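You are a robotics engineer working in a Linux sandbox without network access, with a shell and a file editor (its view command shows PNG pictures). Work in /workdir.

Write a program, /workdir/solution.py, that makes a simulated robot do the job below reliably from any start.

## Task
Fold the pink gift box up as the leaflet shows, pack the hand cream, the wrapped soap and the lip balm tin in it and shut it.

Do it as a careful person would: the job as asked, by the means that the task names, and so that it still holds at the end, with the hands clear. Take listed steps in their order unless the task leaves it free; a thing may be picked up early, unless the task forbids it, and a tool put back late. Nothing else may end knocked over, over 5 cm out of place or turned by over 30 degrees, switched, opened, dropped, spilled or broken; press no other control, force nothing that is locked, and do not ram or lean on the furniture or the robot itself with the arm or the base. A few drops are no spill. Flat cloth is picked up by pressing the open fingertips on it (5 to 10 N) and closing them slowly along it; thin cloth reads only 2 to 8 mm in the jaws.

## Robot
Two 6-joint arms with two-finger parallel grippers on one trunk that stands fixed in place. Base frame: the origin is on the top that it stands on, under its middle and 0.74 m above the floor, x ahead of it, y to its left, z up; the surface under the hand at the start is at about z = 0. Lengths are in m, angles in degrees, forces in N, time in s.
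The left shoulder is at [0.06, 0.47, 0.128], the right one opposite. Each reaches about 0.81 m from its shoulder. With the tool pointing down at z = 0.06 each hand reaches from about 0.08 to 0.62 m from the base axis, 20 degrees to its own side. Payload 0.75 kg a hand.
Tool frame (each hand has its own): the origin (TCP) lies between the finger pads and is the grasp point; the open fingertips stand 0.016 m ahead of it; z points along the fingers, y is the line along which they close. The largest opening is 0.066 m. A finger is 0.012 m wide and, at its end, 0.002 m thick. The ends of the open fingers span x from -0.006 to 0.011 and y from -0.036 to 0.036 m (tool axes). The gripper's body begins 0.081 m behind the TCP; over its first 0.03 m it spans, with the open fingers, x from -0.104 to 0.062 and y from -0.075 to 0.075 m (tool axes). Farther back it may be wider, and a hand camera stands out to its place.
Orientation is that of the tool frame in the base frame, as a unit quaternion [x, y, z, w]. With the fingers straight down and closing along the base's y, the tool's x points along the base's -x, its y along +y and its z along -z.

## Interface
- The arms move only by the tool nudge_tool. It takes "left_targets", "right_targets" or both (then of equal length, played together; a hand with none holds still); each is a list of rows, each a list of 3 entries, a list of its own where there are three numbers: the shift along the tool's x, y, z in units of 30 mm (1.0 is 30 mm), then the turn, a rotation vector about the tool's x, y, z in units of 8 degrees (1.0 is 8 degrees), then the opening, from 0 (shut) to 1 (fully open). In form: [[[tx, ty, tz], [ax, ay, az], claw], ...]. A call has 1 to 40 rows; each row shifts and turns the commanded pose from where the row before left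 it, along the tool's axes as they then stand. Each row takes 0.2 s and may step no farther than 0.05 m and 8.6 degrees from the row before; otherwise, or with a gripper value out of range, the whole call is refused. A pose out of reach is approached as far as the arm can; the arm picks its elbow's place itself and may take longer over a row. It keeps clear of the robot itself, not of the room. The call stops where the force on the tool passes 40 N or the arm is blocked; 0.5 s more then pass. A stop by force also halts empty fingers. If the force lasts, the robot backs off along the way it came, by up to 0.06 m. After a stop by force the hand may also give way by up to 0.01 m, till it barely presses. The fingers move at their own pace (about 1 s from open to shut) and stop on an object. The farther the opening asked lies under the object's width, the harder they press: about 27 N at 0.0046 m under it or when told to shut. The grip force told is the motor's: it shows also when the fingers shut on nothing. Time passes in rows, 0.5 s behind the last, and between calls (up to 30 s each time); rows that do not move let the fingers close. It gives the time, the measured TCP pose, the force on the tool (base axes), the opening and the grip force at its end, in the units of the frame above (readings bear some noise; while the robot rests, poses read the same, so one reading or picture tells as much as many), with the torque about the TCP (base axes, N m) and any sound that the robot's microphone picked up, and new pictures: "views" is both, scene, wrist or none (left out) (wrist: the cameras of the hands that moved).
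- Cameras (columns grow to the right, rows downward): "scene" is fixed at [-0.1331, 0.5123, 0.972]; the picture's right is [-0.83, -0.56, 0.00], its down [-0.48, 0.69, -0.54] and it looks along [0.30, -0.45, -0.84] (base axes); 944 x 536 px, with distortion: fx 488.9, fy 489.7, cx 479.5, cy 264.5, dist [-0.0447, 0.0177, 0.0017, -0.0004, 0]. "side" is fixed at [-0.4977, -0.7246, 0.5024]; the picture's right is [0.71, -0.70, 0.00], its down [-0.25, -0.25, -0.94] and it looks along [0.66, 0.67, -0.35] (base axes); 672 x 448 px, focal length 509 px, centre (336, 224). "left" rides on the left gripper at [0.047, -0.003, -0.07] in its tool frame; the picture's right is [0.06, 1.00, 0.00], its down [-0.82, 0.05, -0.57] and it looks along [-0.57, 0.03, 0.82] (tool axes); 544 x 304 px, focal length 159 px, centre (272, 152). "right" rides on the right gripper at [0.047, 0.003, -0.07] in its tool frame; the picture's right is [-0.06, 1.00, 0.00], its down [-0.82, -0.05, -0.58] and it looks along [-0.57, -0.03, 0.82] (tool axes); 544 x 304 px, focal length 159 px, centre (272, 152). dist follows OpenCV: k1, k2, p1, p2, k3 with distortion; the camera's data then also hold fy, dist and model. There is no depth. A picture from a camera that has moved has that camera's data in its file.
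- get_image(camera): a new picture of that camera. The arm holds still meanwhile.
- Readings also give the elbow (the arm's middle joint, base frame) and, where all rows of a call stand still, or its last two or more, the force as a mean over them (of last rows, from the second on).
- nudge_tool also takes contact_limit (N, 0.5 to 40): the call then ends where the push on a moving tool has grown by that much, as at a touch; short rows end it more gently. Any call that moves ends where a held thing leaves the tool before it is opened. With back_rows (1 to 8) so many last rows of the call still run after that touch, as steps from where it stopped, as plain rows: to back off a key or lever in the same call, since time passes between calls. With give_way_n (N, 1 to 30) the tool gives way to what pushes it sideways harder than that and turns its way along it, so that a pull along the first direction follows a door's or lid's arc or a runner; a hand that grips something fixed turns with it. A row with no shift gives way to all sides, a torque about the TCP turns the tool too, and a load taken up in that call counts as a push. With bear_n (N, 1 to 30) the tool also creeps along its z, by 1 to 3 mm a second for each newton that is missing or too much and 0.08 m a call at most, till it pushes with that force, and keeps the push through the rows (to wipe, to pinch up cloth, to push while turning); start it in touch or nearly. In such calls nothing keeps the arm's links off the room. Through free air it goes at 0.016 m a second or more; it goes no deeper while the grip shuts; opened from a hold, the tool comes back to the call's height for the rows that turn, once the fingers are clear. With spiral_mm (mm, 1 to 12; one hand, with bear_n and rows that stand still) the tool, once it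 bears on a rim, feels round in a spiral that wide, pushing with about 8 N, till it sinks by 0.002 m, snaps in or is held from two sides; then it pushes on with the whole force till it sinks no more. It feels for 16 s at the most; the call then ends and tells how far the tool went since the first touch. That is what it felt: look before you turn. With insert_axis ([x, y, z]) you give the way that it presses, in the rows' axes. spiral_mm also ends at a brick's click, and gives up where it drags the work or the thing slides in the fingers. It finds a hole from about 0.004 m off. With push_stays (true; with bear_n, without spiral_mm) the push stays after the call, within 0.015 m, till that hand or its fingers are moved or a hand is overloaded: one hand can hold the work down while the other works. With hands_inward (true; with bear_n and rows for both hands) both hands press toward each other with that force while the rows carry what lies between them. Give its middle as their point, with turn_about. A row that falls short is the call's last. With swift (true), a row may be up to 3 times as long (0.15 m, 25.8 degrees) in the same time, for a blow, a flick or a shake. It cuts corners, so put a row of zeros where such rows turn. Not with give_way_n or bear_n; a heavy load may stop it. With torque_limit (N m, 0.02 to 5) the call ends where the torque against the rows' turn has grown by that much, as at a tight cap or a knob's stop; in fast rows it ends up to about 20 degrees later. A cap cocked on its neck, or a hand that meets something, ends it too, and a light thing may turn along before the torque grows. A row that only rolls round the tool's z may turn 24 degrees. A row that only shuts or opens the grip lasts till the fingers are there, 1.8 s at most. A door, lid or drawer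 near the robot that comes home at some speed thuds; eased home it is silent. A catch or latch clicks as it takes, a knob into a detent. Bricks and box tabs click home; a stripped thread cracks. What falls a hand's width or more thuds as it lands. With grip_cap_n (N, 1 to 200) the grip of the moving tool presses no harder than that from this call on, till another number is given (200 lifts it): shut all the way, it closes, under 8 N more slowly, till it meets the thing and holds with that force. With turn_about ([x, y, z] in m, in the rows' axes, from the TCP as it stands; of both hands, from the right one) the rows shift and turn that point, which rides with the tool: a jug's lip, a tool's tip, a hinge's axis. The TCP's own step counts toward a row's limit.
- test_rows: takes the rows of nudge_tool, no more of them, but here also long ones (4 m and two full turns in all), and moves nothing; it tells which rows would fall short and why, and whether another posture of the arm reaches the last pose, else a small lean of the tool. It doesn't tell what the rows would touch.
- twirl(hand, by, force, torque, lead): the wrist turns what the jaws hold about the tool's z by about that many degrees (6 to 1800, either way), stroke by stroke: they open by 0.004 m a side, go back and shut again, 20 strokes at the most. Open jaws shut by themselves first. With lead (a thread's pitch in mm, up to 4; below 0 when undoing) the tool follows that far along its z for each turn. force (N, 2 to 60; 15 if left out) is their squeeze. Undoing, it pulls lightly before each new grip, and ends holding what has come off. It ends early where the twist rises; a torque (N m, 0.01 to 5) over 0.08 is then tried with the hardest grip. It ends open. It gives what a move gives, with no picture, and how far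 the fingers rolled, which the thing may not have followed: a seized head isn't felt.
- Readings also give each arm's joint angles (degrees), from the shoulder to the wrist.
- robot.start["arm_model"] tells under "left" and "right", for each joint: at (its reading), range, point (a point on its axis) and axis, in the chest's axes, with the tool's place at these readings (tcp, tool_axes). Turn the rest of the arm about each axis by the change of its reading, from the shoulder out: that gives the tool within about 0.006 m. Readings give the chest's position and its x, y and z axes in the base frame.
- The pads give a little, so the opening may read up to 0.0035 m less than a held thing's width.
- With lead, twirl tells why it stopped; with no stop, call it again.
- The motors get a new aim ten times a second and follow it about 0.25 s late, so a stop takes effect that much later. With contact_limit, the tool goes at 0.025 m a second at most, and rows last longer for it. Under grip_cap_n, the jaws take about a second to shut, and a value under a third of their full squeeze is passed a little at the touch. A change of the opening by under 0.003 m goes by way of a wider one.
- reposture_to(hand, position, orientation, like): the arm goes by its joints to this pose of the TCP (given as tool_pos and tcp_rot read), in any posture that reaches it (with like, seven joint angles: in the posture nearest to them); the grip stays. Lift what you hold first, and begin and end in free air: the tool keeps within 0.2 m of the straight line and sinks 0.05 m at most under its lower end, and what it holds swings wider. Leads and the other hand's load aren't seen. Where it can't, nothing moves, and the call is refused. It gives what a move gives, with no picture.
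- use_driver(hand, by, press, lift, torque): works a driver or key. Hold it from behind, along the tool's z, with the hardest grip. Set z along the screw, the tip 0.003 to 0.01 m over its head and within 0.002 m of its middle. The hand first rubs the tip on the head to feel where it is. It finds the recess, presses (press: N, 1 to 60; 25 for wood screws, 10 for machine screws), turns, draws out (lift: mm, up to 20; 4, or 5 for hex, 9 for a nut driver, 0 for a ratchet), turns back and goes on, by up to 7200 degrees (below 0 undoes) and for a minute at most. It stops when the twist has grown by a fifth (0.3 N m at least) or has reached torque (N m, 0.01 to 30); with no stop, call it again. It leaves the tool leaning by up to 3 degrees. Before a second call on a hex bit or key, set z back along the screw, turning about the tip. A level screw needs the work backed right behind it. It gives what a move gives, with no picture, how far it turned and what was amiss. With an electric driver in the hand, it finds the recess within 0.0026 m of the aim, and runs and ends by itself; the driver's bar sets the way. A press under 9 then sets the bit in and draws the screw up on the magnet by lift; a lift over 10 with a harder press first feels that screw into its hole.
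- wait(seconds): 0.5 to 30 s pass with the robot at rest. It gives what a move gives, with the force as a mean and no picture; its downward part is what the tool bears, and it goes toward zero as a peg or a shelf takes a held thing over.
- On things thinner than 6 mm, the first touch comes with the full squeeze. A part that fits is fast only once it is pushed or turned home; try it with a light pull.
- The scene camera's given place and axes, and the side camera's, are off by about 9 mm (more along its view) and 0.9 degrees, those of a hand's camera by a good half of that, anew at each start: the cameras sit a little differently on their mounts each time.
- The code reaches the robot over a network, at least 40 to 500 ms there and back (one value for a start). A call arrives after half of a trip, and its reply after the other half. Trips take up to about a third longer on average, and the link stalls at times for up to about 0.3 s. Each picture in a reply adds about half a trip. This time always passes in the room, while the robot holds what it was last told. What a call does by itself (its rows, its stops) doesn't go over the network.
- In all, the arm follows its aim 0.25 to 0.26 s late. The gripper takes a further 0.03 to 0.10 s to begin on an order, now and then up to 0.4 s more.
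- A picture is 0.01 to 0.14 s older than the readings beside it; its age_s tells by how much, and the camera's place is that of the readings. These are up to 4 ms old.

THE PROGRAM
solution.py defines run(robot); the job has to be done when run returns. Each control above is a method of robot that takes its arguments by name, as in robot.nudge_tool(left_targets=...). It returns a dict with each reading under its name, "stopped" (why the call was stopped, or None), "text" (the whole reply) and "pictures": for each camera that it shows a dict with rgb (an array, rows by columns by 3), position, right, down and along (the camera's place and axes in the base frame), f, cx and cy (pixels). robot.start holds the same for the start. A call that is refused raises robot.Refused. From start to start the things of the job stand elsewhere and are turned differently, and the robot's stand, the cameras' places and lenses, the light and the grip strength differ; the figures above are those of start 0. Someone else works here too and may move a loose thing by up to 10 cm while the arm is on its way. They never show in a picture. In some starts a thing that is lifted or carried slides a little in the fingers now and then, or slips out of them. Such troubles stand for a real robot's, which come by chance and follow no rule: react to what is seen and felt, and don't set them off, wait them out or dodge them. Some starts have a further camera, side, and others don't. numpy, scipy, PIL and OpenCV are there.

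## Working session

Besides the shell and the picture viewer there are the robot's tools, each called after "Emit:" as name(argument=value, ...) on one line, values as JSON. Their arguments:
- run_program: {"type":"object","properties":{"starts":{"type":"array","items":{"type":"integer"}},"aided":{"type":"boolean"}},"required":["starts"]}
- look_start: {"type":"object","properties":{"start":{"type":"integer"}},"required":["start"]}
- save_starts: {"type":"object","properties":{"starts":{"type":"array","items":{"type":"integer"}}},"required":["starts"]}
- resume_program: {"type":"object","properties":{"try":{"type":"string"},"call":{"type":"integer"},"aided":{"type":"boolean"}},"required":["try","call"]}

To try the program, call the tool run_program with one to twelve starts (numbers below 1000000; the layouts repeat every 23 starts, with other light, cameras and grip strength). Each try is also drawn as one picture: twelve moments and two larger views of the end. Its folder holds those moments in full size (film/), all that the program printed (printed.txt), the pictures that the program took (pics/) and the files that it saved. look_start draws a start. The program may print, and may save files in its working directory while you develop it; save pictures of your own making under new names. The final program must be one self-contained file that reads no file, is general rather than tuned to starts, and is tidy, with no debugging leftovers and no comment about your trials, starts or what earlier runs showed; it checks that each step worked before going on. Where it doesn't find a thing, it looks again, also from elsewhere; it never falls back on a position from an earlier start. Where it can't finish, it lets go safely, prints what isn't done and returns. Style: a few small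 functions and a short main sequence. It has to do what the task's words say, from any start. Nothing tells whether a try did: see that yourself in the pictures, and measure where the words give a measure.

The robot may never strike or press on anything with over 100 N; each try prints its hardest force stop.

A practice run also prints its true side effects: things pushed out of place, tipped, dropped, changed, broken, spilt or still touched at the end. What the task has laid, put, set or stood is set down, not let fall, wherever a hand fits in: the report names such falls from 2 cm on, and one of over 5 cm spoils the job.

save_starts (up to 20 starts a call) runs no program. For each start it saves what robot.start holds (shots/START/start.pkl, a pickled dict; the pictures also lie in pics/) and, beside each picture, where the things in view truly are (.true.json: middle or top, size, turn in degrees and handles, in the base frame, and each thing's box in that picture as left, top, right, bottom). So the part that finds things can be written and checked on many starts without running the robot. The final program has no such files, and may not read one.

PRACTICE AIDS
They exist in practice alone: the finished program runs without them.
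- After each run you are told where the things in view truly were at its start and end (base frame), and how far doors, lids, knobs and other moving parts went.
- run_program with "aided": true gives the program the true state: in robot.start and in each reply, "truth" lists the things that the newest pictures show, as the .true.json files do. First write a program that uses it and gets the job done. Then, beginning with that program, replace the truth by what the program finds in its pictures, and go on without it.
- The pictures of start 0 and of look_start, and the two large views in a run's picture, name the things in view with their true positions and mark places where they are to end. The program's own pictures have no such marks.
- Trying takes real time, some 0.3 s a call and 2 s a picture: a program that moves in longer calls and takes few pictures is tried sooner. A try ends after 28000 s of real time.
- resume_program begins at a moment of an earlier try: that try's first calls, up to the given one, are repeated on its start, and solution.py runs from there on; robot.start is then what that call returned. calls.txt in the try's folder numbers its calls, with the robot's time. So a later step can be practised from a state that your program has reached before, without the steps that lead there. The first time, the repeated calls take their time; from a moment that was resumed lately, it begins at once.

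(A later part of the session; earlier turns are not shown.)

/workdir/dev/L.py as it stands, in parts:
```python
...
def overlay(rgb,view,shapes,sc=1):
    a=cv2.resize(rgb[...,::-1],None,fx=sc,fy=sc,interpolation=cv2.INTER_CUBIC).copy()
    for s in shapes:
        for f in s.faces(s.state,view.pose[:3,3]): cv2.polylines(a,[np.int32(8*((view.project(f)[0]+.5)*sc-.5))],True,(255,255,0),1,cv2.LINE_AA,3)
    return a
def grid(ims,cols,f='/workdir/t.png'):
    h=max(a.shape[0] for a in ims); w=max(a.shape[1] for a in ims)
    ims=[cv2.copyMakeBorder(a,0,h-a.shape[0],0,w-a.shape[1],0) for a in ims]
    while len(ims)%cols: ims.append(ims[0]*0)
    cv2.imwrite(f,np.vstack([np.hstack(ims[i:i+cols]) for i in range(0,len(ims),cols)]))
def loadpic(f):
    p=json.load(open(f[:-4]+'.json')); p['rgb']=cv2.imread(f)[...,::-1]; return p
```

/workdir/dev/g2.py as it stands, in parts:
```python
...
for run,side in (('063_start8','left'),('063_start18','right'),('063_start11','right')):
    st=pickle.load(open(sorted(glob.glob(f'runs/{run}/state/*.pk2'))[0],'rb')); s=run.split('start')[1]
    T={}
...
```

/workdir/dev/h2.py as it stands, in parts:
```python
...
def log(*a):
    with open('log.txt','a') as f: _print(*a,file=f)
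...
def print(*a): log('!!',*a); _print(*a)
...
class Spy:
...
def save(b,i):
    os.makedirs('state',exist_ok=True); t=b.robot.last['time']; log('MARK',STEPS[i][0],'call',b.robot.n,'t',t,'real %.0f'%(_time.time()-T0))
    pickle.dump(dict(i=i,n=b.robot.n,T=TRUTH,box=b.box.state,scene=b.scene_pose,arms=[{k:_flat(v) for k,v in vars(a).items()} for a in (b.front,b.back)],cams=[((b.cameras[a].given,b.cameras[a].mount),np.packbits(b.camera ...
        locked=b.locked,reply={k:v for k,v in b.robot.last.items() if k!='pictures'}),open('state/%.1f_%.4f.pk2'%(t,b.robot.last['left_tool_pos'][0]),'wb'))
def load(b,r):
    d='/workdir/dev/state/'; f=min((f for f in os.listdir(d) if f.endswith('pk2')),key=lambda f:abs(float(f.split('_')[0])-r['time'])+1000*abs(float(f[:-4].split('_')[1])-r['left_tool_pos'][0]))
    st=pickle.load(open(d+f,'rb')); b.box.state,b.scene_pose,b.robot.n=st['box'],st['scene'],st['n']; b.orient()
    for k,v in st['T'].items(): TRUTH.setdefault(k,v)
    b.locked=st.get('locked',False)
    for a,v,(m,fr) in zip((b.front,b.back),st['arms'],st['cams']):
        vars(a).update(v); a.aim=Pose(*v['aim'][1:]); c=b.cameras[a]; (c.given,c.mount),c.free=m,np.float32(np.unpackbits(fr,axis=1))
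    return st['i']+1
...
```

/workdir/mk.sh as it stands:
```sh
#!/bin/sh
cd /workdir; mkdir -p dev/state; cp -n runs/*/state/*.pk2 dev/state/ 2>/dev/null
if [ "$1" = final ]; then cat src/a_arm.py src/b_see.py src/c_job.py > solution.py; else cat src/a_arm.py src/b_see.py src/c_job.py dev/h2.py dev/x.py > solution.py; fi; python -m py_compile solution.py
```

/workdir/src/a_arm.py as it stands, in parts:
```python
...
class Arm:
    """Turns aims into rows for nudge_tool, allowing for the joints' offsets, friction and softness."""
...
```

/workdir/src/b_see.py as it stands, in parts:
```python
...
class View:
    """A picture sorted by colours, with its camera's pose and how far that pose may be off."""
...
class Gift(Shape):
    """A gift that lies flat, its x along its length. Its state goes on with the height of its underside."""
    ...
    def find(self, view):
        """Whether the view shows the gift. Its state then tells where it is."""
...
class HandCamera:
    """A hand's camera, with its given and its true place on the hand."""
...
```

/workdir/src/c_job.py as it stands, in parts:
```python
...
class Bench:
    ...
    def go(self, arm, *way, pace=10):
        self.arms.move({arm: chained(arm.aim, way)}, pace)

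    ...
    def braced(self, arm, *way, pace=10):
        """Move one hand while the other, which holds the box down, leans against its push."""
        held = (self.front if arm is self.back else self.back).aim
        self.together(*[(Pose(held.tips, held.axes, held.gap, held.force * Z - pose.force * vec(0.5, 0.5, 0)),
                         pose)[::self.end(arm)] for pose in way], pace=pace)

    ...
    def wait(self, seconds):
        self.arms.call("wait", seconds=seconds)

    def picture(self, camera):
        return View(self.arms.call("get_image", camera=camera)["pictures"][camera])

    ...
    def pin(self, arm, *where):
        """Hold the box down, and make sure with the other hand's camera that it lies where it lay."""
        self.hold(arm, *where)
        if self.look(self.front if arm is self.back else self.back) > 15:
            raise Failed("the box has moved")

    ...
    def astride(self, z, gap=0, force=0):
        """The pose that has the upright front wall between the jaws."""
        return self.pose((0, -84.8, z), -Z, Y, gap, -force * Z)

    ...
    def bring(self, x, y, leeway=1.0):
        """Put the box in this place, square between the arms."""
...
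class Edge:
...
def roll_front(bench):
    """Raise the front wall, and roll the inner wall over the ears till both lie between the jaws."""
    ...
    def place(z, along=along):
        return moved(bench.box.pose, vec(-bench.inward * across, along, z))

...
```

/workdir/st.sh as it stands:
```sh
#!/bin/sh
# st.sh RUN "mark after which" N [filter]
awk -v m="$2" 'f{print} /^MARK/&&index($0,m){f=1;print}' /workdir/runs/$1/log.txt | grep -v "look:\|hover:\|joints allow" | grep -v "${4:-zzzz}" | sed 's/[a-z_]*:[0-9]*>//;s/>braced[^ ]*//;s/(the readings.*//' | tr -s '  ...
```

View /workdir/t.png

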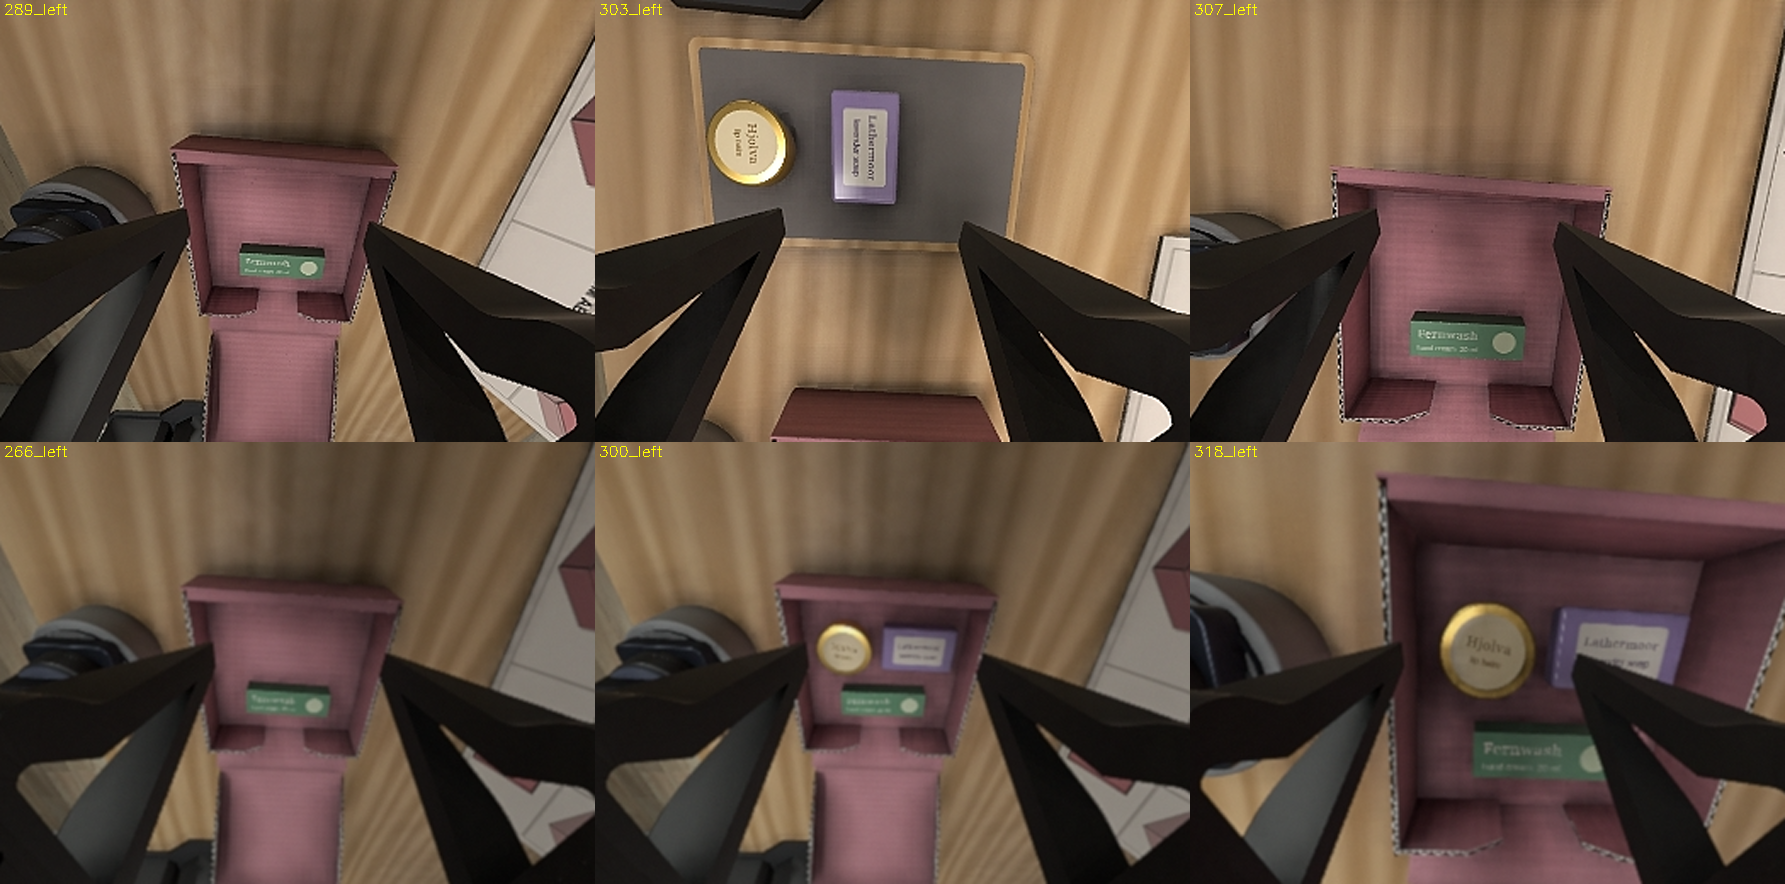

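```bash
cd /workdir && for s in 20 5 8 4; do W=200 ./st.sh 065_start$s "front ears" 22 "scene\|left  \|right  "; echo; done; cat dev/j0.py | sed -n '/def front/,/^def [a-eg-z]/p' | head -60
```

```text
MARK turn in the front ears call 108 t 293.2 real 406
 . 109 pin:758>hold:717>travel:703 B[ 0 50 26] e[-0.2 0. -0.2] w0.1 f[ 0 -1 1] 
 . 110 pin:758>hold:718 B[ 0 50 6] e[ 0.2 -0.4 1.7] w0.1 f[-3 -6 18] 
 look 112 1 err [-5.8 -1.7 -0.1] 
 . 113 roll_front:982>pry:876>travel:703 F[ 0 -206 21] e[0.2 0.2 0.9] w0.1 f[-1 0 1] 
 . 114 roll_front:982>pry:877 F[ 0 -205 1] e[ 0.6 -3. 0.4] w0.1 f[0 0 7] 
 . 115 roll_front:982>pry:879 F[ 0 -197 1] e[ 1. -0.1 0. ] w0.1 f[ 3 -18 6] B[ 0 50 6] e[ 0.1 -0.1 2. ] w0.1 f[ 2 9 11] 
 . 116 roll_front:982>pry:880 F[ 0 -167 78] e[ 3.4 5.5 -0.8] w0.1 f[ 1 -2 0] B[ 0 50 6] e[ 0.2 -1. 1.8] w0.1 f[-1 2 11] FW=4
 . 117 roll_front:982>pry:881 F[ 0 -195 64] e[-0.2 1.3 0.7] w0.1 f[-2 2 0] B[ 0 50 6] e[0.2 0.3 1.5] w0.1 f[ 0 -6 21] box[207, -52, 1, -179, 0]
 . 118 roll_front:983 F[ 0 -209 4] e[-0.8 1.4 2.8] w0.1 f[1 1 2] 
 . 119 roll_front:986 F[ 0 -92 92] e[0.3 1.3 3. ] w0.1 f[ 1 -3 1] FW=68 IW=26 WT=22
 . 120 roll_front:987 F[ 0 -83 13] e[0.8 5.4 7.4] w21.4 f[1 5 5] FW=89 IW=62 LFE=90 WT=97
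 . 121 lock_front:1000 F[ 0 -85 17] e[0.7 4.8 4.1] w15.1 f[-3 13 16] IW=92 WT=78
 . 122 lock_front:1003 IW=94
 . 123 lock_front:1003 IW=95 WT=75
 . 124 lock_front:1003 IW=97
 . 125 lock_front:1003 IW=99 WT=73
 . 126 lock_front:1003 IW=100
 . 127 lock_front:1003 IW=108
 . 128 lock_front:1004 F[ 0 -85 80] e[ 1.3 -0.6 1.7] w30.3 f[ 0 0 -2] IW=106
 look 132 2 err [-5.5 -3. -0.1] FW 88/90 WT 73/73 IW 114/106
!! Trying to lock the front wall: the tabs don't click home

MARK turn in the front ears call 108 t 293.1 real 394
 . 109 pin:758>hold:717>travel:703 B[ 0 50 26] e[ 0.3 -1.1 0.5] w0.0 f[0 0 1] 
 . 110 pin:758>hold:718 B[ 0 50 6] e[ 1.3 -1.5 1.5] w0.0 f[-3 -5 24] 
 look 112 1 err [-2.2 -1.3 -0.6] 
 . 113 roll_front:982>pry:876>travel:703 F[ 0 -206 21] e[-1.3 -1.7 -1.4] w0.0 f[-1 0 2] 
 . 114 roll_front:982>pry:877 F[ 0 -205 1] e[-1.3 -2.1 2.1] w0.0 f[ 2 -5 19] 
 . 115 roll_front:982>pry:879 F[ 0 -197 3] e[-0.4 0.7 0.3] w0.0 f[ 2 -16 6] B[ 0 50 6] e[ 1.2 -1.4 1.6] w0.0 f[ 1 6 13] 
 . 116 roll_front:982>pry:880 F[ 0 -167 80] e[-0.1 3.4 -2.1] w0.0 f[ 0 -5 -1] B[ 0 50 6] e[ 1.2 -2.1 1.7] w0.0 f[ 0 1 12] FW=33 IW=12 WT=15
 . 117 roll_front:982>pry:881 F[ 0 -195 65] e[-0.5 1. -0.2] w0.0 f[-2 4 0] B[ 0 50 6] e[ 1.4 -1. 1.4] w0.0 f[ 2 -7 20] FW=10 IW=-0 WT=1
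 . 118 roll_front:983 F[ 0 -209 4] e[ 1.4 0.9 -0.1] w0.0 f[0 1 1] 
 . 119 roll_front:986 F[ 0 -92 92] e[ 0.7 -0.7 -0.4] w0.0 f[ 2 -4 1] FW=74 IW=13 WT=20 box[204, -56, 1, 179, 0]
 . 120 roll_front:987 F[ 0 -83 13] e[0. 7. 6.2] w22.4 f[-2 8 3] FW=89 IW=63 LS=90 RS=90 WT=97
 . 121 lock_front:1000 F[ 0 -85 17] e[0.4 2.6 4.5] w8.4 f[-5 8 20] IW=102 WT=79
 . 122 lock_front:1003 IW=100 WT=80
 > 122 heard: click, click
 . 123 lock_front:1004 F[ 0 -85 80] e[ 1.1 0.6 -2.1] w30.4 f[ 0 0 -2] 
 look 127 2 err [-2.3 -0.6 0.3] FW 86/90 WT 74/80 IW 113/99
MARK lock the front wall call 127 t 349.0 real 487
 . 128 bring:799>tow:784>travel:703 F[ 0 -85 70] e[-0.3 1. -0.8] w36.1 f[1 1 2] 
 . 129 bring:799>tow:789 F[ 0 -85 30] e[-0.2 1.5 -0. ] w29.8 f[ 0 3 -1] IW=99 box[178, 63, 2, 180, 0]
 . 130 bring:799>tow:789 F[ 0 -85 80] e[-0.2 -0.5 -0.1] w29.8 f[-1 1 -1] 
 look 134 2 err [-1.9 -0.1 -0.5] IW 113/99

MARK turn in the front ears call 108 t 320.3 real 439
 . 109 pin:758>hold:717>travel:703 B[ 0 50 26] e[-0.9 -2.8 0.3] w0.0 f[-1 -1 1] 
 . 110 pin:758>hold:718 B[ 0 50 6] e[-0.1 -2.6 1.5] w0.0 f[-1 -6 21] 
 look 112 1 err [ 2.6 -2. 0.1] 
 . 113 roll_front:982>pry:876>travel:703 F[ 0 -206 21] e[ 1.2 -1. -0.8] w0.0 f[0 1 2] 
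 . 114 roll_front:982>pry:877 F[ 0 -205 1] e[ 0.2 -1.9 0.8] w0.0 f[ 2 -4 22] 
 . 115 roll_front:982>pry:879 F[ 0 -197 2] e[ 0.8 0. -0.1] w0.0 f[ 2 -16 9] B[ 0 51 6] e[ 0.2 -2.3 1.6] w0.0 f[ 1 5 17] 
 . 116 roll_front:982>pry:880 F[ 0 -167 79] e[ 0.3 3.2 -2.6] w0.0 f[ 0 -7 0] B[ 0 51 6] e[ 0. -2.5 1.6] w0.0 f[-2 5 16] FW=33 IW=13 WT=14
 . 117 roll_front:982>pry:881 F[ 0 -195 64] e[-0.7 0.5 0. ] w0.0 f[-2 2 -1] B[ 0 51 6] e[-0.2 -1.1 1.4] w0.0 f[ 1 -5 22] FW=10 IW=-0 WT=-0 box[203, -50, 1, -180, 0]
 . 118 roll_front:983 F[ 0 -209 4] e[ 0.1 0.6 -1. ] w0.0 f[0 0 1] 
 . 119 roll_front:986 F[ 0 -92 92] e[-0.8 0.6 0.6] w0.0 f[ 0 -3 1] FW=76 IW=10 WT=20
 . 120 roll_front:987 F[ 0 -83 13] e[-1. 6.5 4.6] w22.6 f[0 7 4] FW=89 IW=63 LFE=90 LS=90 WT=97
 . 121 lock_front:1000 F[ 0 -85 17] e[-0.7 4.9 2. ] w15.7 f[-3 11 18] IW=93 WT=77
 . 122 lock_front:1003 IW=96 WT=75
 . 123 lock_front:1003 IW=109 WT=71
 . 124 lock_front:1003 IW=107 WT=74
 . 125 lock_front:1003 IW=105 WT=75
 . 126 lock_front:1003 
 . 127 lock_front:1003 IW=103 WT=78
 . 128 lock_front:1004 F[ 0 -85 80] e[ 0.5 -0.1 -2. ] w30.6 f[ 0 -1 -2] 
 look 132 2 err [ 3.1 -1.4 0.2] FW 81/90 WT 74/77 IW 112/102
!! Trying to lock the front wall: the tabs don't click home

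MARK turn in the front ears call 143 t 369.0 real 495
 . 144 pin:758>hold:717>travel:703 B[ 0 50 26] e[ 0.2 1.1 -1.6] w0.0 f[-1 0 0] 
 . 145 pin:758>hold:718 B[ 0 50 6] e[-0.1 -0.7 2. ] w0.0 f[-1 -2 24] 
 look 147 1 err [-1.2 -3. -0. ] 
 . 148 roll_front:982>pry:876>travel:703 F[ 0 -206 21] e[-1.4 -0.3 0.8] w0.0 f[0 1 0] 
 . 149 roll_front:982>pry:877 F[ 0 -205 1] e[-1. -1.7 1. ] w0.0 f[ 1 -3 20] 
 . 150 roll_front:982>pry:879 F[ 0 -197 2] e[-0.3 -0.3 0.1] w0.0 f[ 2 -15 3] B[ 0 51 6] e[ 0. -1.1 2.2] w0.0 f[ 1 8 15] 
 . 151 roll_front:982>pry:880 F[ 0 -167 79] e[-0.1 2.9 -1.7] w0.0 f[ 1 -6 1] B[ 0 51 6] e[-0. -1.1 2.2] w0.0 f[-1 -1 16] FW=34 IW=12 WT=13
 . 152 roll_front:982>pry:881 F[ 0 -195 64] e[0.1 0.4 1.2] w0.0 f[-1 4 0] B[ 0 51 6] e[-0. -0.9 2.1] w0.0 f[-1 -6 20] FW=10 IW=-0 WT=-0
 . 153 roll_front:983 F[ 0 -209 4] e[0.4 1.3 1.1] w0.0 f[0 1 2] 
 . 154 roll_front:986 F[ 0 -92 92] e[0. 1.2 2.8] w0.0 f[ 1 -3 2] FW=77 IW=15 WT=15 box[206, -46, 1, 179, 0]
 . 155 roll_front:987 F[ 0 -83 13] e[-0.1 5.8 6.8] w21.9 f[0 5 3] FW=89 IW=63 WT=97
 . 156 lock_front:1000 F[ 0 -85 17] e[0.3 5.5 3.9] w17.3 f[-5 13 17] IW=83 WT=83
 . 157 lock_front:1003 IW=85
 . 158 lock_front:1003 IW=87 WT=81
 . 159 lock_front:1003 IW=88
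 . 160 lock_front:1003 IW=90 WT=79
 . 161 lock_front:1003 IW=91
 . 162 lock_front:1003 IW=96 WT=75
 . 163 lock_front:1004 F[ 0 -85 80] e[0.6 1. 0.6] w30.4 f[ 1 0 -2] IW=109 WT=70
 look 167 2 err [-1.3 -2.5 -0.2] FW 49/51 WT 24/51 IW 93/62
!! Trying to lock the front wall: the tabs don't click home

    def front(s):
        F=s.F; o=(0,-88.2); s.wedge(F,'front wall',o,-Y,108,45,P=9); at=s.sweep(o,-Y,108,18)
        s.go(F,at(11,off=14,z=20),at(11,off=12),*[at(a,1.5) for a in (11,25,45,65,80,90)],pace=8); s.show(' up',F)
    def roll(s):
        F=s.F; s.update(); top=s.edge((0,-83),-Y); way=[]
        for p in (20,45,70,90,110,130,150,165):
            lean=np.interp(p,(90,160),(30,0)); gap=min(66,(40*sin(p)+10)/cos(lean))
            way.append(top(40,90+p,z=52,fold=3,gap=gap,lean=lean,finger=-1))
        s.go(F,*way,pace=5); s.show(' rolled',F)
        s.go(F,*[s.pose((0,-84.8,17),-Z,Y,0)]*4); s.show(' pinch',F)
        s.go(F,*[s.pose((0,-84.8,17),-Z,Y,0,-18*Z)]*7); s.show(' push',F)
        h=s.arms.heard
        for _ in range(6):
            if 'click' not in h: h+=s.robot.wait(seconds=1.5)['text']; s.show(' wait',F)
        s.go(F,s.pose((0,-84.8,18),-Z,Y,0),*[s.pose((0,-84.8,19),-Z,Y,30)]*2,s.pose((0,-84.8,80),-Z,Y,30)); s.show(' off',F)
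    def wing(s,sx):
        s.home(s.B,y=350); s.pic(s.B.side); s.hold(s.F,-sx*38,190,lean=28,force=24); o=(sx*77,230)
        s.wedge(s.B,'left lid wing' if sx<0 else 'right lid wing',o,sx*X,43,P=14); s.overfold(s.B,o,sx*X,43,160)
    def ajar(s):
        B=s.B; s.home(B,y=350); s.hold(s.F,0,10,lean=25,force=14); sx=-s.pole; s.pic(s.F.side)
        at=lambda a,gap,z=0:s.pose(vec(sx*71,85,z)+rot(X,a)@vec(0,160,29),(sx*0.2,0,-1),X,gap)
        s.travel(B,at(0,40,40)); s.go(B,at(0,40),*[at(0,0)]*3,at(15,0),at(30,0),at(42,0)); s.robot.wait(seconds=6); s.show(' ajar',B)
        s.go(B,at(15,0),at(15,30),at(15,30),at(15,30,50)); s.show(' free',B); s.update()
    def flap(s):
        o=(0,299); at=s.sweep(o,Y,43); B=s.B; u=lambda y,z:s.pose((0,y,z),(0,-sin(38),-cos(38)),Y,66,finger=-1)
        s.travel(B,u(375,50),130,X*s.pole); s.go(B,u(350,5),u(332,4)); s.pic(B.side); s.show(' under',B)
        s.hold(s.F,0,168,lean=28,force=24); s.pic(B.side); s.show(' down',B)
        s.overfold(B,o,Y,43,144,False)
        s.home(B,y=350); s.home(s.F,y=-10); s.pic(B.side,s.F.side); s.show(' up',B)
    def lid(s):
        s.hold(s.F,0,-10,lean=25,force=16); B=s.B; o=(0,85)
        def at(a,off=0):
            d=Y*cos(a)+Z*sin(a); up=Z*cos(a)-Y*sin(a); down=unit((0,-1,-1))
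            return s.pose(vec(0,85+off,1.5)+214*d-1.5*up+25*(down if a<35 else -d),down,X,0,up)
        s.travel(B,at(8,40)); s.go(B,*[at(a) for a in (8,25,40,55,70,80,90)]); s.robot.wait(seconds=10); s.show(' lid',B)
        s.go(B,*[at(a) for a in (75,60,45,35)]); s.show(' free',B); s.pic()
    def shut(s):
        B=s.B; s.home(B,y=370); h=s.F.aim; s.go(s.F,Pose(h.tips,h.axes,0,-8*Z),Pose(h.tips+s.R@vec(0,90,0),h.axes,0,-8*Z+s.R@vec(0,4,0))); s.pic(s.F.side); P=lambda z,f:s.pose((0,-84,z),(0,sin(42),-cos(42)),Y,0,-f*Z); s.travel(s.F,P(75,0),90,X*s.pole); s.go(s.F,P(56,0),P(55,10),pace=6)
        def at(a,r=135,f=1):
            b=min(a,90); d=Y*cos(a)+Z*sin(a); up=Z*cos(a)-Y*sin(a); lean=np.interp(a,(90,170),(55,20))
            return s.pose(vec(0,85+50.9*cos(b),1.5+50.9*sin(b))+r*d-3*up,(0,-sin(lean),-cos(lean)),X,0,f*up)
        s.go(B,*[at(a) for a in (35,55,70,85,100,115)]); s.show(' shut',B)
        for a in (130,145,158): s.go(B,at(a,r=120),pace=6); s.show(' shut%d'%a,B)
        F=s.F; s.pic('scene')
        def fl(a,phi,f=0,off=0):
            d=Y*cos(a)+Z*sin(a); u=Y*cos(a+phi)+Z*sin(a+phi)
            return s.pose(vec(0,85-6-off,52.4)+163*d+24*u,(0,sin(42),-cos(42)),Y,0,f*Y)
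        s.go(B,at(158,r=90)); s.update()
        s.go(F,P(58,0),fl(158,87,off=12)); s.go(F,fl(158,115,3),pace=4); s.pic('scene'); s.show(' tuck',F)
        s.both([fl(169,112,3)],[at(169,r=90,f=2)],pace=4); s.pic('scene'); s.show(' tuck',F)
        s.go(F,fl(169,90,off=20)); s.show(' off',F)
        s.go(B,at(180,r=90,f=12),pace=4); s.robot.wait(seconds=8); s.pic('scene',B.side); s.show(' press',B)
        s.go(B,*[at(a,r=90,f=0) for a in (180,170,160,140)]); s.pic('scene'); s.show(' free',B); s.pic(B.side); s.show(' free',B)
```

```bash
cd /workdir && sed -n '106,113p' runs/065_start20/calls.txt; sed -n '141,147p' runs/065_start4/calls.txt; cat > dev/x.py <<'E'
LAST=0
def EXTRA(b):
    arm=b.front
    b.bring(200,-55,leeway=2.5); b.pin(b.back,0,50,18); roll_front(b); save(b,4)
    for i in range(3): b.go(arm,*[b.astride(19)]*3)
    b.picture(b.back.side)
    b.go(arm,*[b.astride(19,7)]*3)
    b.go(arm,b.astride(19,7,10),pace=2)
    b.go(arm,b.astride(19,7,20),pace=2)
    b.go(arm,b.astride(19,7,28),pace=2)
    b.wait(2); b.wait(2)
    b.go(arm, b.astride(18), *[b.astride(19, 30)] * 3, b.astride(80, 30)); b.wait(5)
E
./mk.sh
```

```text
106 293.3 s get_image
107 293.6 s get_image
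108 293.9 s get_image
109 299.0 s nudge_tool
110 301.5 s nudge_tool
111 301.6 s get_image
112 301.9 s get_image
113 306.8 s nudge_tool
141 369.2 s get_image
142 369.5 s get_image
143 369.8 s get_image
144 374.6 s nudge_tool
145 377.1 s nudge_tool
146 377.4 s get_image
147 377.7 s get_image
```

Emit:
resume_program(try="065_start4", call=143, aided=true)

```text
start 4: the program crashed; ended at 370 s after 0 calls; force stops 0; side effects: none; picture: runs/066_start4/film.png
truly, at the start (base frame, m): pink gift box middle [0.199, -0.032, 0.002], turned -156.0 degrees; hand cream middle [0.24, 0.263, 0.019], turned -111.0 degrees; pink gift box inside top [0.199, -0.033, 0.003], turned -156.0 degrees; wrapped soap middle [0.172, 0.289, 0.019], turned -111.0 degrees; lip balm tin middle [0.101, 0.316, 0.019], turned -111.0 degrees; pink gift box lid flap middle [0.328, -0.326, 0.002], turned to 0.0 degrees (shut 90.0, open 0.0); pink gift box lid middle [0.287, -0.232, 0.002], turned to 0.0 degrees (shut 90.0, open 0.0); gift goods board middle [0.17, 0.29, 0.005], turned -111.0 degrees; pink gift box left lid wing middle [0.377, -0.196, 0.002], turned to 0.0 degrees (shut 90.0, open 0.0); pink gift box right lid wing middle [0.2, -0.274, 0.002], turned to 0.0 degrees (shut 90.0, open 0.0); gift box leaflet middle [0.491, -0.083, 0.133], turned -78.0 degrees; pink gift box back wall middle [0.244, -0.134, 0.002], turned to -0.0 degrees (shut 90.0, open 0.0); pink gift box left front ear middle [0.251, 0.114, 0.002], turned to -0.0 degrees (shut 90.0, open 0.0); pink gift box left back ear middle [0.342, -0.091, 0.002], turned to 0.0 degrees (shut 90.0, open 0.0); pink gift box right back ear middle [0.146, -0.177, 0.002], turned to 0.0 degrees (shut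 90.0, open 0.0)
truly, at the end (base frame, m): pink gift box middle [0.205, -0.045, 0.002], turned 179.0 degrees; hand cream middle [0.24, 0.263, 0.019], turned -111.0 degrees; pink gift box inside top [0.205, -0.047, 0.003], turned 179.0 degrees; wrapped soap middle [0.172, 0.289, 0.019], turned -111.0 degrees; lip balm tin middle [0.101, 0.316, 0.019], turned -111.0 degrees; pink gift box right front ear middle [0.153, 0.039, 0.028], turned to 90.6 degrees (shut 90.0, open 0.0); pink gift box left front ear middle [0.258, 0.037, 0.027], turned to 90.6 degrees (shut 90.0, open 0.0); pink gift box wall top middle [0.207, 0.096, 0.002], turned to 0.5 degrees (shut 90.0, open 0.0); pink gift box front wall middle [0.206, 0.067, 0.002], turned to -0.0 degrees (shut 90.0, open 0.0); pink gift box lid middle [0.202, -0.264, 0.002], turned to 0.0 degrees (shut 90.0, open 0.0); pink gift box inner wall middle [0.207, 0.125, 0.002], turned to -0.0 degrees (shut 90.0, open 0.0); pink gift box lid flap middle [0.201, -0.366, 0.002], turned to 0.3 degrees (shut 90.0, open 0.0); pink gift box right lid wing middle [0.106, -0.266, 0.002], turned to 0.3 degrees (shut 90.0, open 0.0); pink gift box right side middle [0.123, -0.044, 0.027], turned to 89.1 degrees (shut 90.0, open 0.0); pink gift box left lid wing middle [0.299, -0.269, 0.002], turned to 0.2 degrees (shut 90.0, open 0.0); pink gift box back wall middle [0.204, -0.157, 0.002], turned to -0.0 degrees (shut 90.0, open 0.0)
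truly, parts that move: pink gift box lid flap turns from 90 (shut) to 0 (open) degrees: 0 at the start, 0 to 0.4 on the way, 0.3 at the end; pink gift box lid turns from 90 (shut) to 0 (open) degrees: 0 at the start, -0.3 to 0.3 on the way, 0 at the end; pink gift box left lid wing turns from 90 (shut) to 0 (open) degrees: 0 at the start, 0 to 0.2 on the way, 0.2 at the end; pink gift box right lid wing turns from 90 (shut) to 0 (open) degrees: 0 at the start, 0 to 0.4 on the way, 0.3 at the end; pink gift box back wall turns from 90 (shut) to 0 (open) degrees: -0 at the start, -0.6 to 0.3 on the way, -0 at the end; pink gift box left front ear turns from 90 (shut) to 0 (open) degrees: -0 at the start, -44.8 to 152.7 on the way, 90.6 at the end; pink gift box left back ear turns from 90 (shut) to 0 (open) degrees: 0 at the start, -44.7 to 151.6 on the way, 89.9 at the end; pink gift box right back ear turns from 90 (shut) to 0 (open) degrees: 0 at the start, -69.3 to 154.3 on the way, 91.6 at the end
Traceback (most recent call last):
  File "solution.py", line 1274, in run
    spy=Spy(robot); b=spy.b=Bench(spy); first=0
                            ~~~~~^^^^^
  File "solution.py", line 668, in __init__
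    self.cameras = {arm: HandCamera(arm, robot.start["pictures"][arm.side]) for arm in (self.front, self.back)}
                                         ~~~~~~~~~~~~~~~~~~~~~~~^^^^^^^^^^
KeyError: 'left'
```

```bash
cd /workdir && d=$(ls runs | tail -1); echo $d; grep -v "look:\|hover:" runs/$d/log.txt | sed 's/[a-zA-Z_]*:[0-9]*>//' | tr -s ' ' | cut -c1-170 | tail -22
```

```text
066_start4grep: runs/066_start4/log.txt: No such file or directory
```

```bash
cd /workdir && PYTHONPATH=. python - <<'E'
from dev.ed import Ed
with Ed('dev/h2.py') as e:
    e.sub("    spy=Spy(robot); b=spy.b","    spy=Spy(robot)\n    if robot.start['time']: spy.start={**robot.start,'pictures':{k:dict(right=X,down=Y,along=Z,position=0*X) for k in ('left','right')}}\n    b=spy.b")
E
./mk.sh
```

```text
(no output)
```

Emit:
resume_program(try="065_start4", call=143, aided=true)

```text
start 4: the program ran to its end; ended at 436 s after 28 calls; force stops 0; side effects: gift is still touched; picture: runs/067_start4/film.png
truly, at the start (base frame, m): pink gift box middle [0.199, -0.032, 0.002], turned -156.0 degrees; hand cream middle [0.24, 0.263, 0.019], turned -111.0 degrees; pink gift box inside top [0.199, -0.033, 0.003], turned -156.0 degrees; wrapped soap middle [0.172, 0.289, 0.019], turned -111.0 degrees; lip balm tin middle [0.101, 0.316, 0.019], turned -111.0 degrees; pink gift box lid flap middle [0.328, -0.326, 0.002], turned to 0.0 degrees (shut 90.0, open 0.0); pink gift box lid middle [0.287, -0.232, 0.002], turned to 0.0 degrees (shut 90.0, open 0.0); gift goods board middle [0.17, 0.29, 0.005], turned -111.0 degrees; pink gift box left lid wing middle [0.377, -0.196, 0.002], turned to 0.0 degrees (shut 90.0, open 0.0); pink gift box right lid wing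 middle [0.2, -0.274, 0.002], turned to 0.0 degrees (shut 90.0, open 0.0); gift box leaflet middle [0.491, -0.083, 0.133], turned -78.0 degrees; pink gift box back wall middle [0.244, -0.134, 0.002], turned to -0.0 degrees (shut 90.0, open 0.0); pink gift box left front ear middle [0.251, 0.114, 0.002], turned to -0.0 degrees (shut 90.0, open 0.0); pink gift box left back ear middle [0.342, -0.091, 0.002], turned to 0.0 degrees (shut 90.0, open 0.0); pink gift box right back ear middle [0.146, -0.177, 0.002], turned to 0.0 degrees (shut 90.0, open 0.0)
truly, at the end (base frame, m): pink gift box middle [0.206, -0.047, 0.001], turned 179.0 degrees; hand cream middle [0.24, 0.263, 0.019], turned -111.0 degrees; pink gift box inside top [0.206, -0.049, 0.003], turned 179.0 degrees; wrapped soap middle [0.172, 0.289, 0.019], turned -111.0 degrees; lip balm tin middle [0.101, 0.316, 0.019], turned -111.0 degrees; pink gift box wall top middle [0.207, 0.036, 0.053], turned to 82.7 degrees (shut 90.0, open 0.0); pink gift box right back ear middle [0.152, -0.129, 0.027], turned to 91.5 degrees (shut 90.0, open 0.0); pink gift box back wall middle [0.204, -0.16, 0.002], turned to 0.3 degrees (shut 90.0, open 0.0); pink gift box left back ear middle [0.257, -0.131, 0.027], turned to 89.8 degrees (shut 90.0, open 0.0); pink gift box inner wall middle [0.207, 0.032, 0.028], turned to 96.5 degrees (shut 90.0, open 0.0); pink gift box front wall middle [0.207, 0.039, 0.027], turned to 89.5 degrees (shut 90.0, open 0.0); pink gift box left front ear middle [0.259, 0.035, 0.027], turned to 89.6 degrees (shut 90.0, open 0.0); pink gift box right front ear middle [0.155, 0.037, 0.027], turned to 89.6 degrees (shut 90.0, open 0.0); pink gift box right side middle [0.124, -0.046, 0.027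], turned to 90.1 degrees (shut 90.0, open 0.0); pink gift box left side middle [0.287, -0.049, 0.027], turned to 90.0 degrees (shut 90.0, open 0.0); pink gift box lid middle [0.202, -0.267, 0.002], turned to -0.3 degrees (shut 90.0, open 0.0)
truly, parts that move: pink gift box lid flap turns from 90 (shut) to 0 (open) degrees: 0 at the start, 0 to 0.3 on the way, 0.3 at the end; pink gift box lid turns from 90 (shut) to 0 (open) degrees: 0 at the start, -0.4 to 0 on the way, -0.3 at the end; pink gift box left lid wing turns from 90 (shut) to 0 (open) degrees: 0 at the start, 0 to 0.2 on the way, 0.2 at the end; pink gift box right lid wing turns from 90 (shut) to 0 (open) degrees: 0 at the start, 0 to 0.3 on the way, 0.3 at the end; pink gift box back wall turns from 90 (shut) to 0 (open) degrees: -0 at the start, -0 to 0.5 on the way, 0.3 at the end; pink gift box left front ear turns from 90 (shut) to 0 (open) degrees: -0 at the start, -0 to 90.6 on the way, 89.6 at the end; pink gift box left back ear turns from 90 (shut) to 0 (open) degrees: 0 at the start, 0 to 89.9 on the way, 89.8 at the end; pink gift box right back ear turns from 90 (shut) to 0 (open) degrees: 0 at the start, 0 to 91.6 on the way, 91.5 at the end
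```

```bash
cd /workdir && cat > ll.sh <<'E'
#!/bin/sh
# tail of the last run's log
cd /workdir; d=${3:-$(ls runs | tail -1)}; echo $d; grep -v "look:\|hover:\|${2:-zzzz}" runs/$d/log.txt | sed 's/[a-zA-Z_]*:[0-9]*>//;s/>braced[^ ]*//;s/(the readings.*//' | tr -s ' ' | cut -c1-170 | tail -${1:-22}
E
chmod +x ll.sh; ./ll.sh
```

```text
067_start4
 . 152 roll_front:982>pry:876>travel:703 F[ 0 -206 21] e[-0.2 0.2 0.9] w0.0 f[0 0 1] 
 . 153 roll_front:982>pry:877 F[ 0 -205 1] e[-0.4 -0.7 1.2] w0.0 f[ 2 -2 19] 
 . 154 roll_front:982>pry:879 F[ 0 -197 2] e[ 0.1 -0.3 -0.2] w0.0 f[ 3 -17 6] B[ 0 50 6] e[ 0.2 -1.6 2.3] w0.2 f[ 1 6 12] 
 . 155 roll_front:982>pry:880 F[ 0 -167 79] e[ 0.6 3.6 -0.8] w0.0 f[ 1 -5 0] B[ 0 50 6] e[ 0. -1.4 2.2] w0.2 f[-1 0 14] FW=35 IW=11 WT=12
 . 156 roll_front:982>pry:881 F[ 0 -195 64] e[-0.2 0.2 0.4] w0.0 f[-1 3 0] B[ 0 50 6] e[-0. -1.3 2.2] w0.2 f[-2 -7 21] FW=11 IW=-0 WT=-0
 . 157 roll_front:983 F[ 0 -209 4] e[0.1 1.6 0.9] w0.0 f[0 1 1] 
 . 158 roll_front:986 F[ 0 -92 92] e[ 0.1 -0.7 1.7] w0.0 f[ 1 -5 1] FW=76 IW=7 WT=17 box[206, -48, 1, 179, 0]
 . 159 roll_front:987 F[ 0 -83 13] e[-0.3 7.2 6.8] w22.0 f[0 5 4] FW=89 IW=63 WT=97
MARK turn in the front ears call 159 t 409.1 real 73
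 . 160 EXTRA:1291 F[ 0 -85 19] e[0.4 6.5 3. ] w16.9 f[-1 6 -5] IW=86 WT=81
 . 161 EXTRA:1291 F[ 0 -85 19] e[0.4 6.1 3.1] w16.1 f[-1 5 -4] IW=90 WT=79
 . 162 EXTRA:1291 F[ 0 -85 19] e[0.1 5.8 3. ] w15.1 f[-1 5 -3] IW=92 WT=77
 . 163 EXTRA:1292 right 
 . 164 EXTRA:1293 F[ 0 -85 19] e[-0. 4. 2.7] w9.8 f[ 2 -7 4] FW=90 IW=109 WT=69
 . 165 EXTRA:1294 F[ 0 -85 19] e[-0.1 2.8 1.9] w8.7 f[-3 7 12] IW=104 WT=76
 . 166 EXTRA:1295 F[ 0 -85 19] e[-0.1 2.7 1.4] w8.7 f[-4 11 20] IW=100 WT=81
 > 166 heard: click, click
 . 167 EXTRA:1296 F[ 0 -85 19] e[0.3 2.4 1.2] w8.7 f[-5 16 21] 
 . 168 EXTRA:1297 IW=98 WT=82
 . 169 EXTRA:1297 
 . 170 EXTRA:1298 F[ 0 -85 80] e[1. 1.4 0.7] w30.0 f[ 0 1 -2] IW=96
 . 171 EXTRA:1298 
```

```bash
cd /workdir && cat > dev/g3.py <<'E'
from dev.L import *
ims=[]
for run,side,n,col in (('065_start13','left',289,0),('065_start13','left',307,0),('065_start5','left',300,2),('065_start5','left',314,2)):
    st=pickle.load(open(sorted(glob.glob(f'runs/{run}/state/*.pk2'))[0],'rb'))
    arm=Arm(side,st['reply']); arm.offsets=st['arms'][0]['offsets']; c=HandCamera.__new__(HandCamera); c.arm=arm; (c.given,c.mount),fr=st['cams'][0]; c.free=np.float32(np.unpackbits(fr,axis=1))
    p=loadpic(f'runs/{run}/pics/{n}_{side}.png')
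    g=[Gift('green',90,30),Gift('purple',70,44),Gift('gold',53,53)][col]
    v=c.place(View(p)); raw=v.colours[g.colour].copy(); ok=g.find(v); print(ok,g.state)
    m=np.dstack([raw,v.colours[g.colour],v.colours['pink']])
    ims+=[overlay(p['rgb'],v,[g],2)[100:500,300:800],cv2.resize(np.uint8(255*m),None,fx=2,fy=2)[100:500,300:800]]
grid(ims,4)
E
python -m dev.g3
```

```text
False [182.6 -45.6   0.1   1.5]
True [183.1 -41.4  -0.3   1.5]
False [140.5  19.   90.    1.5]
False [0. 0. 0. 0.]
```

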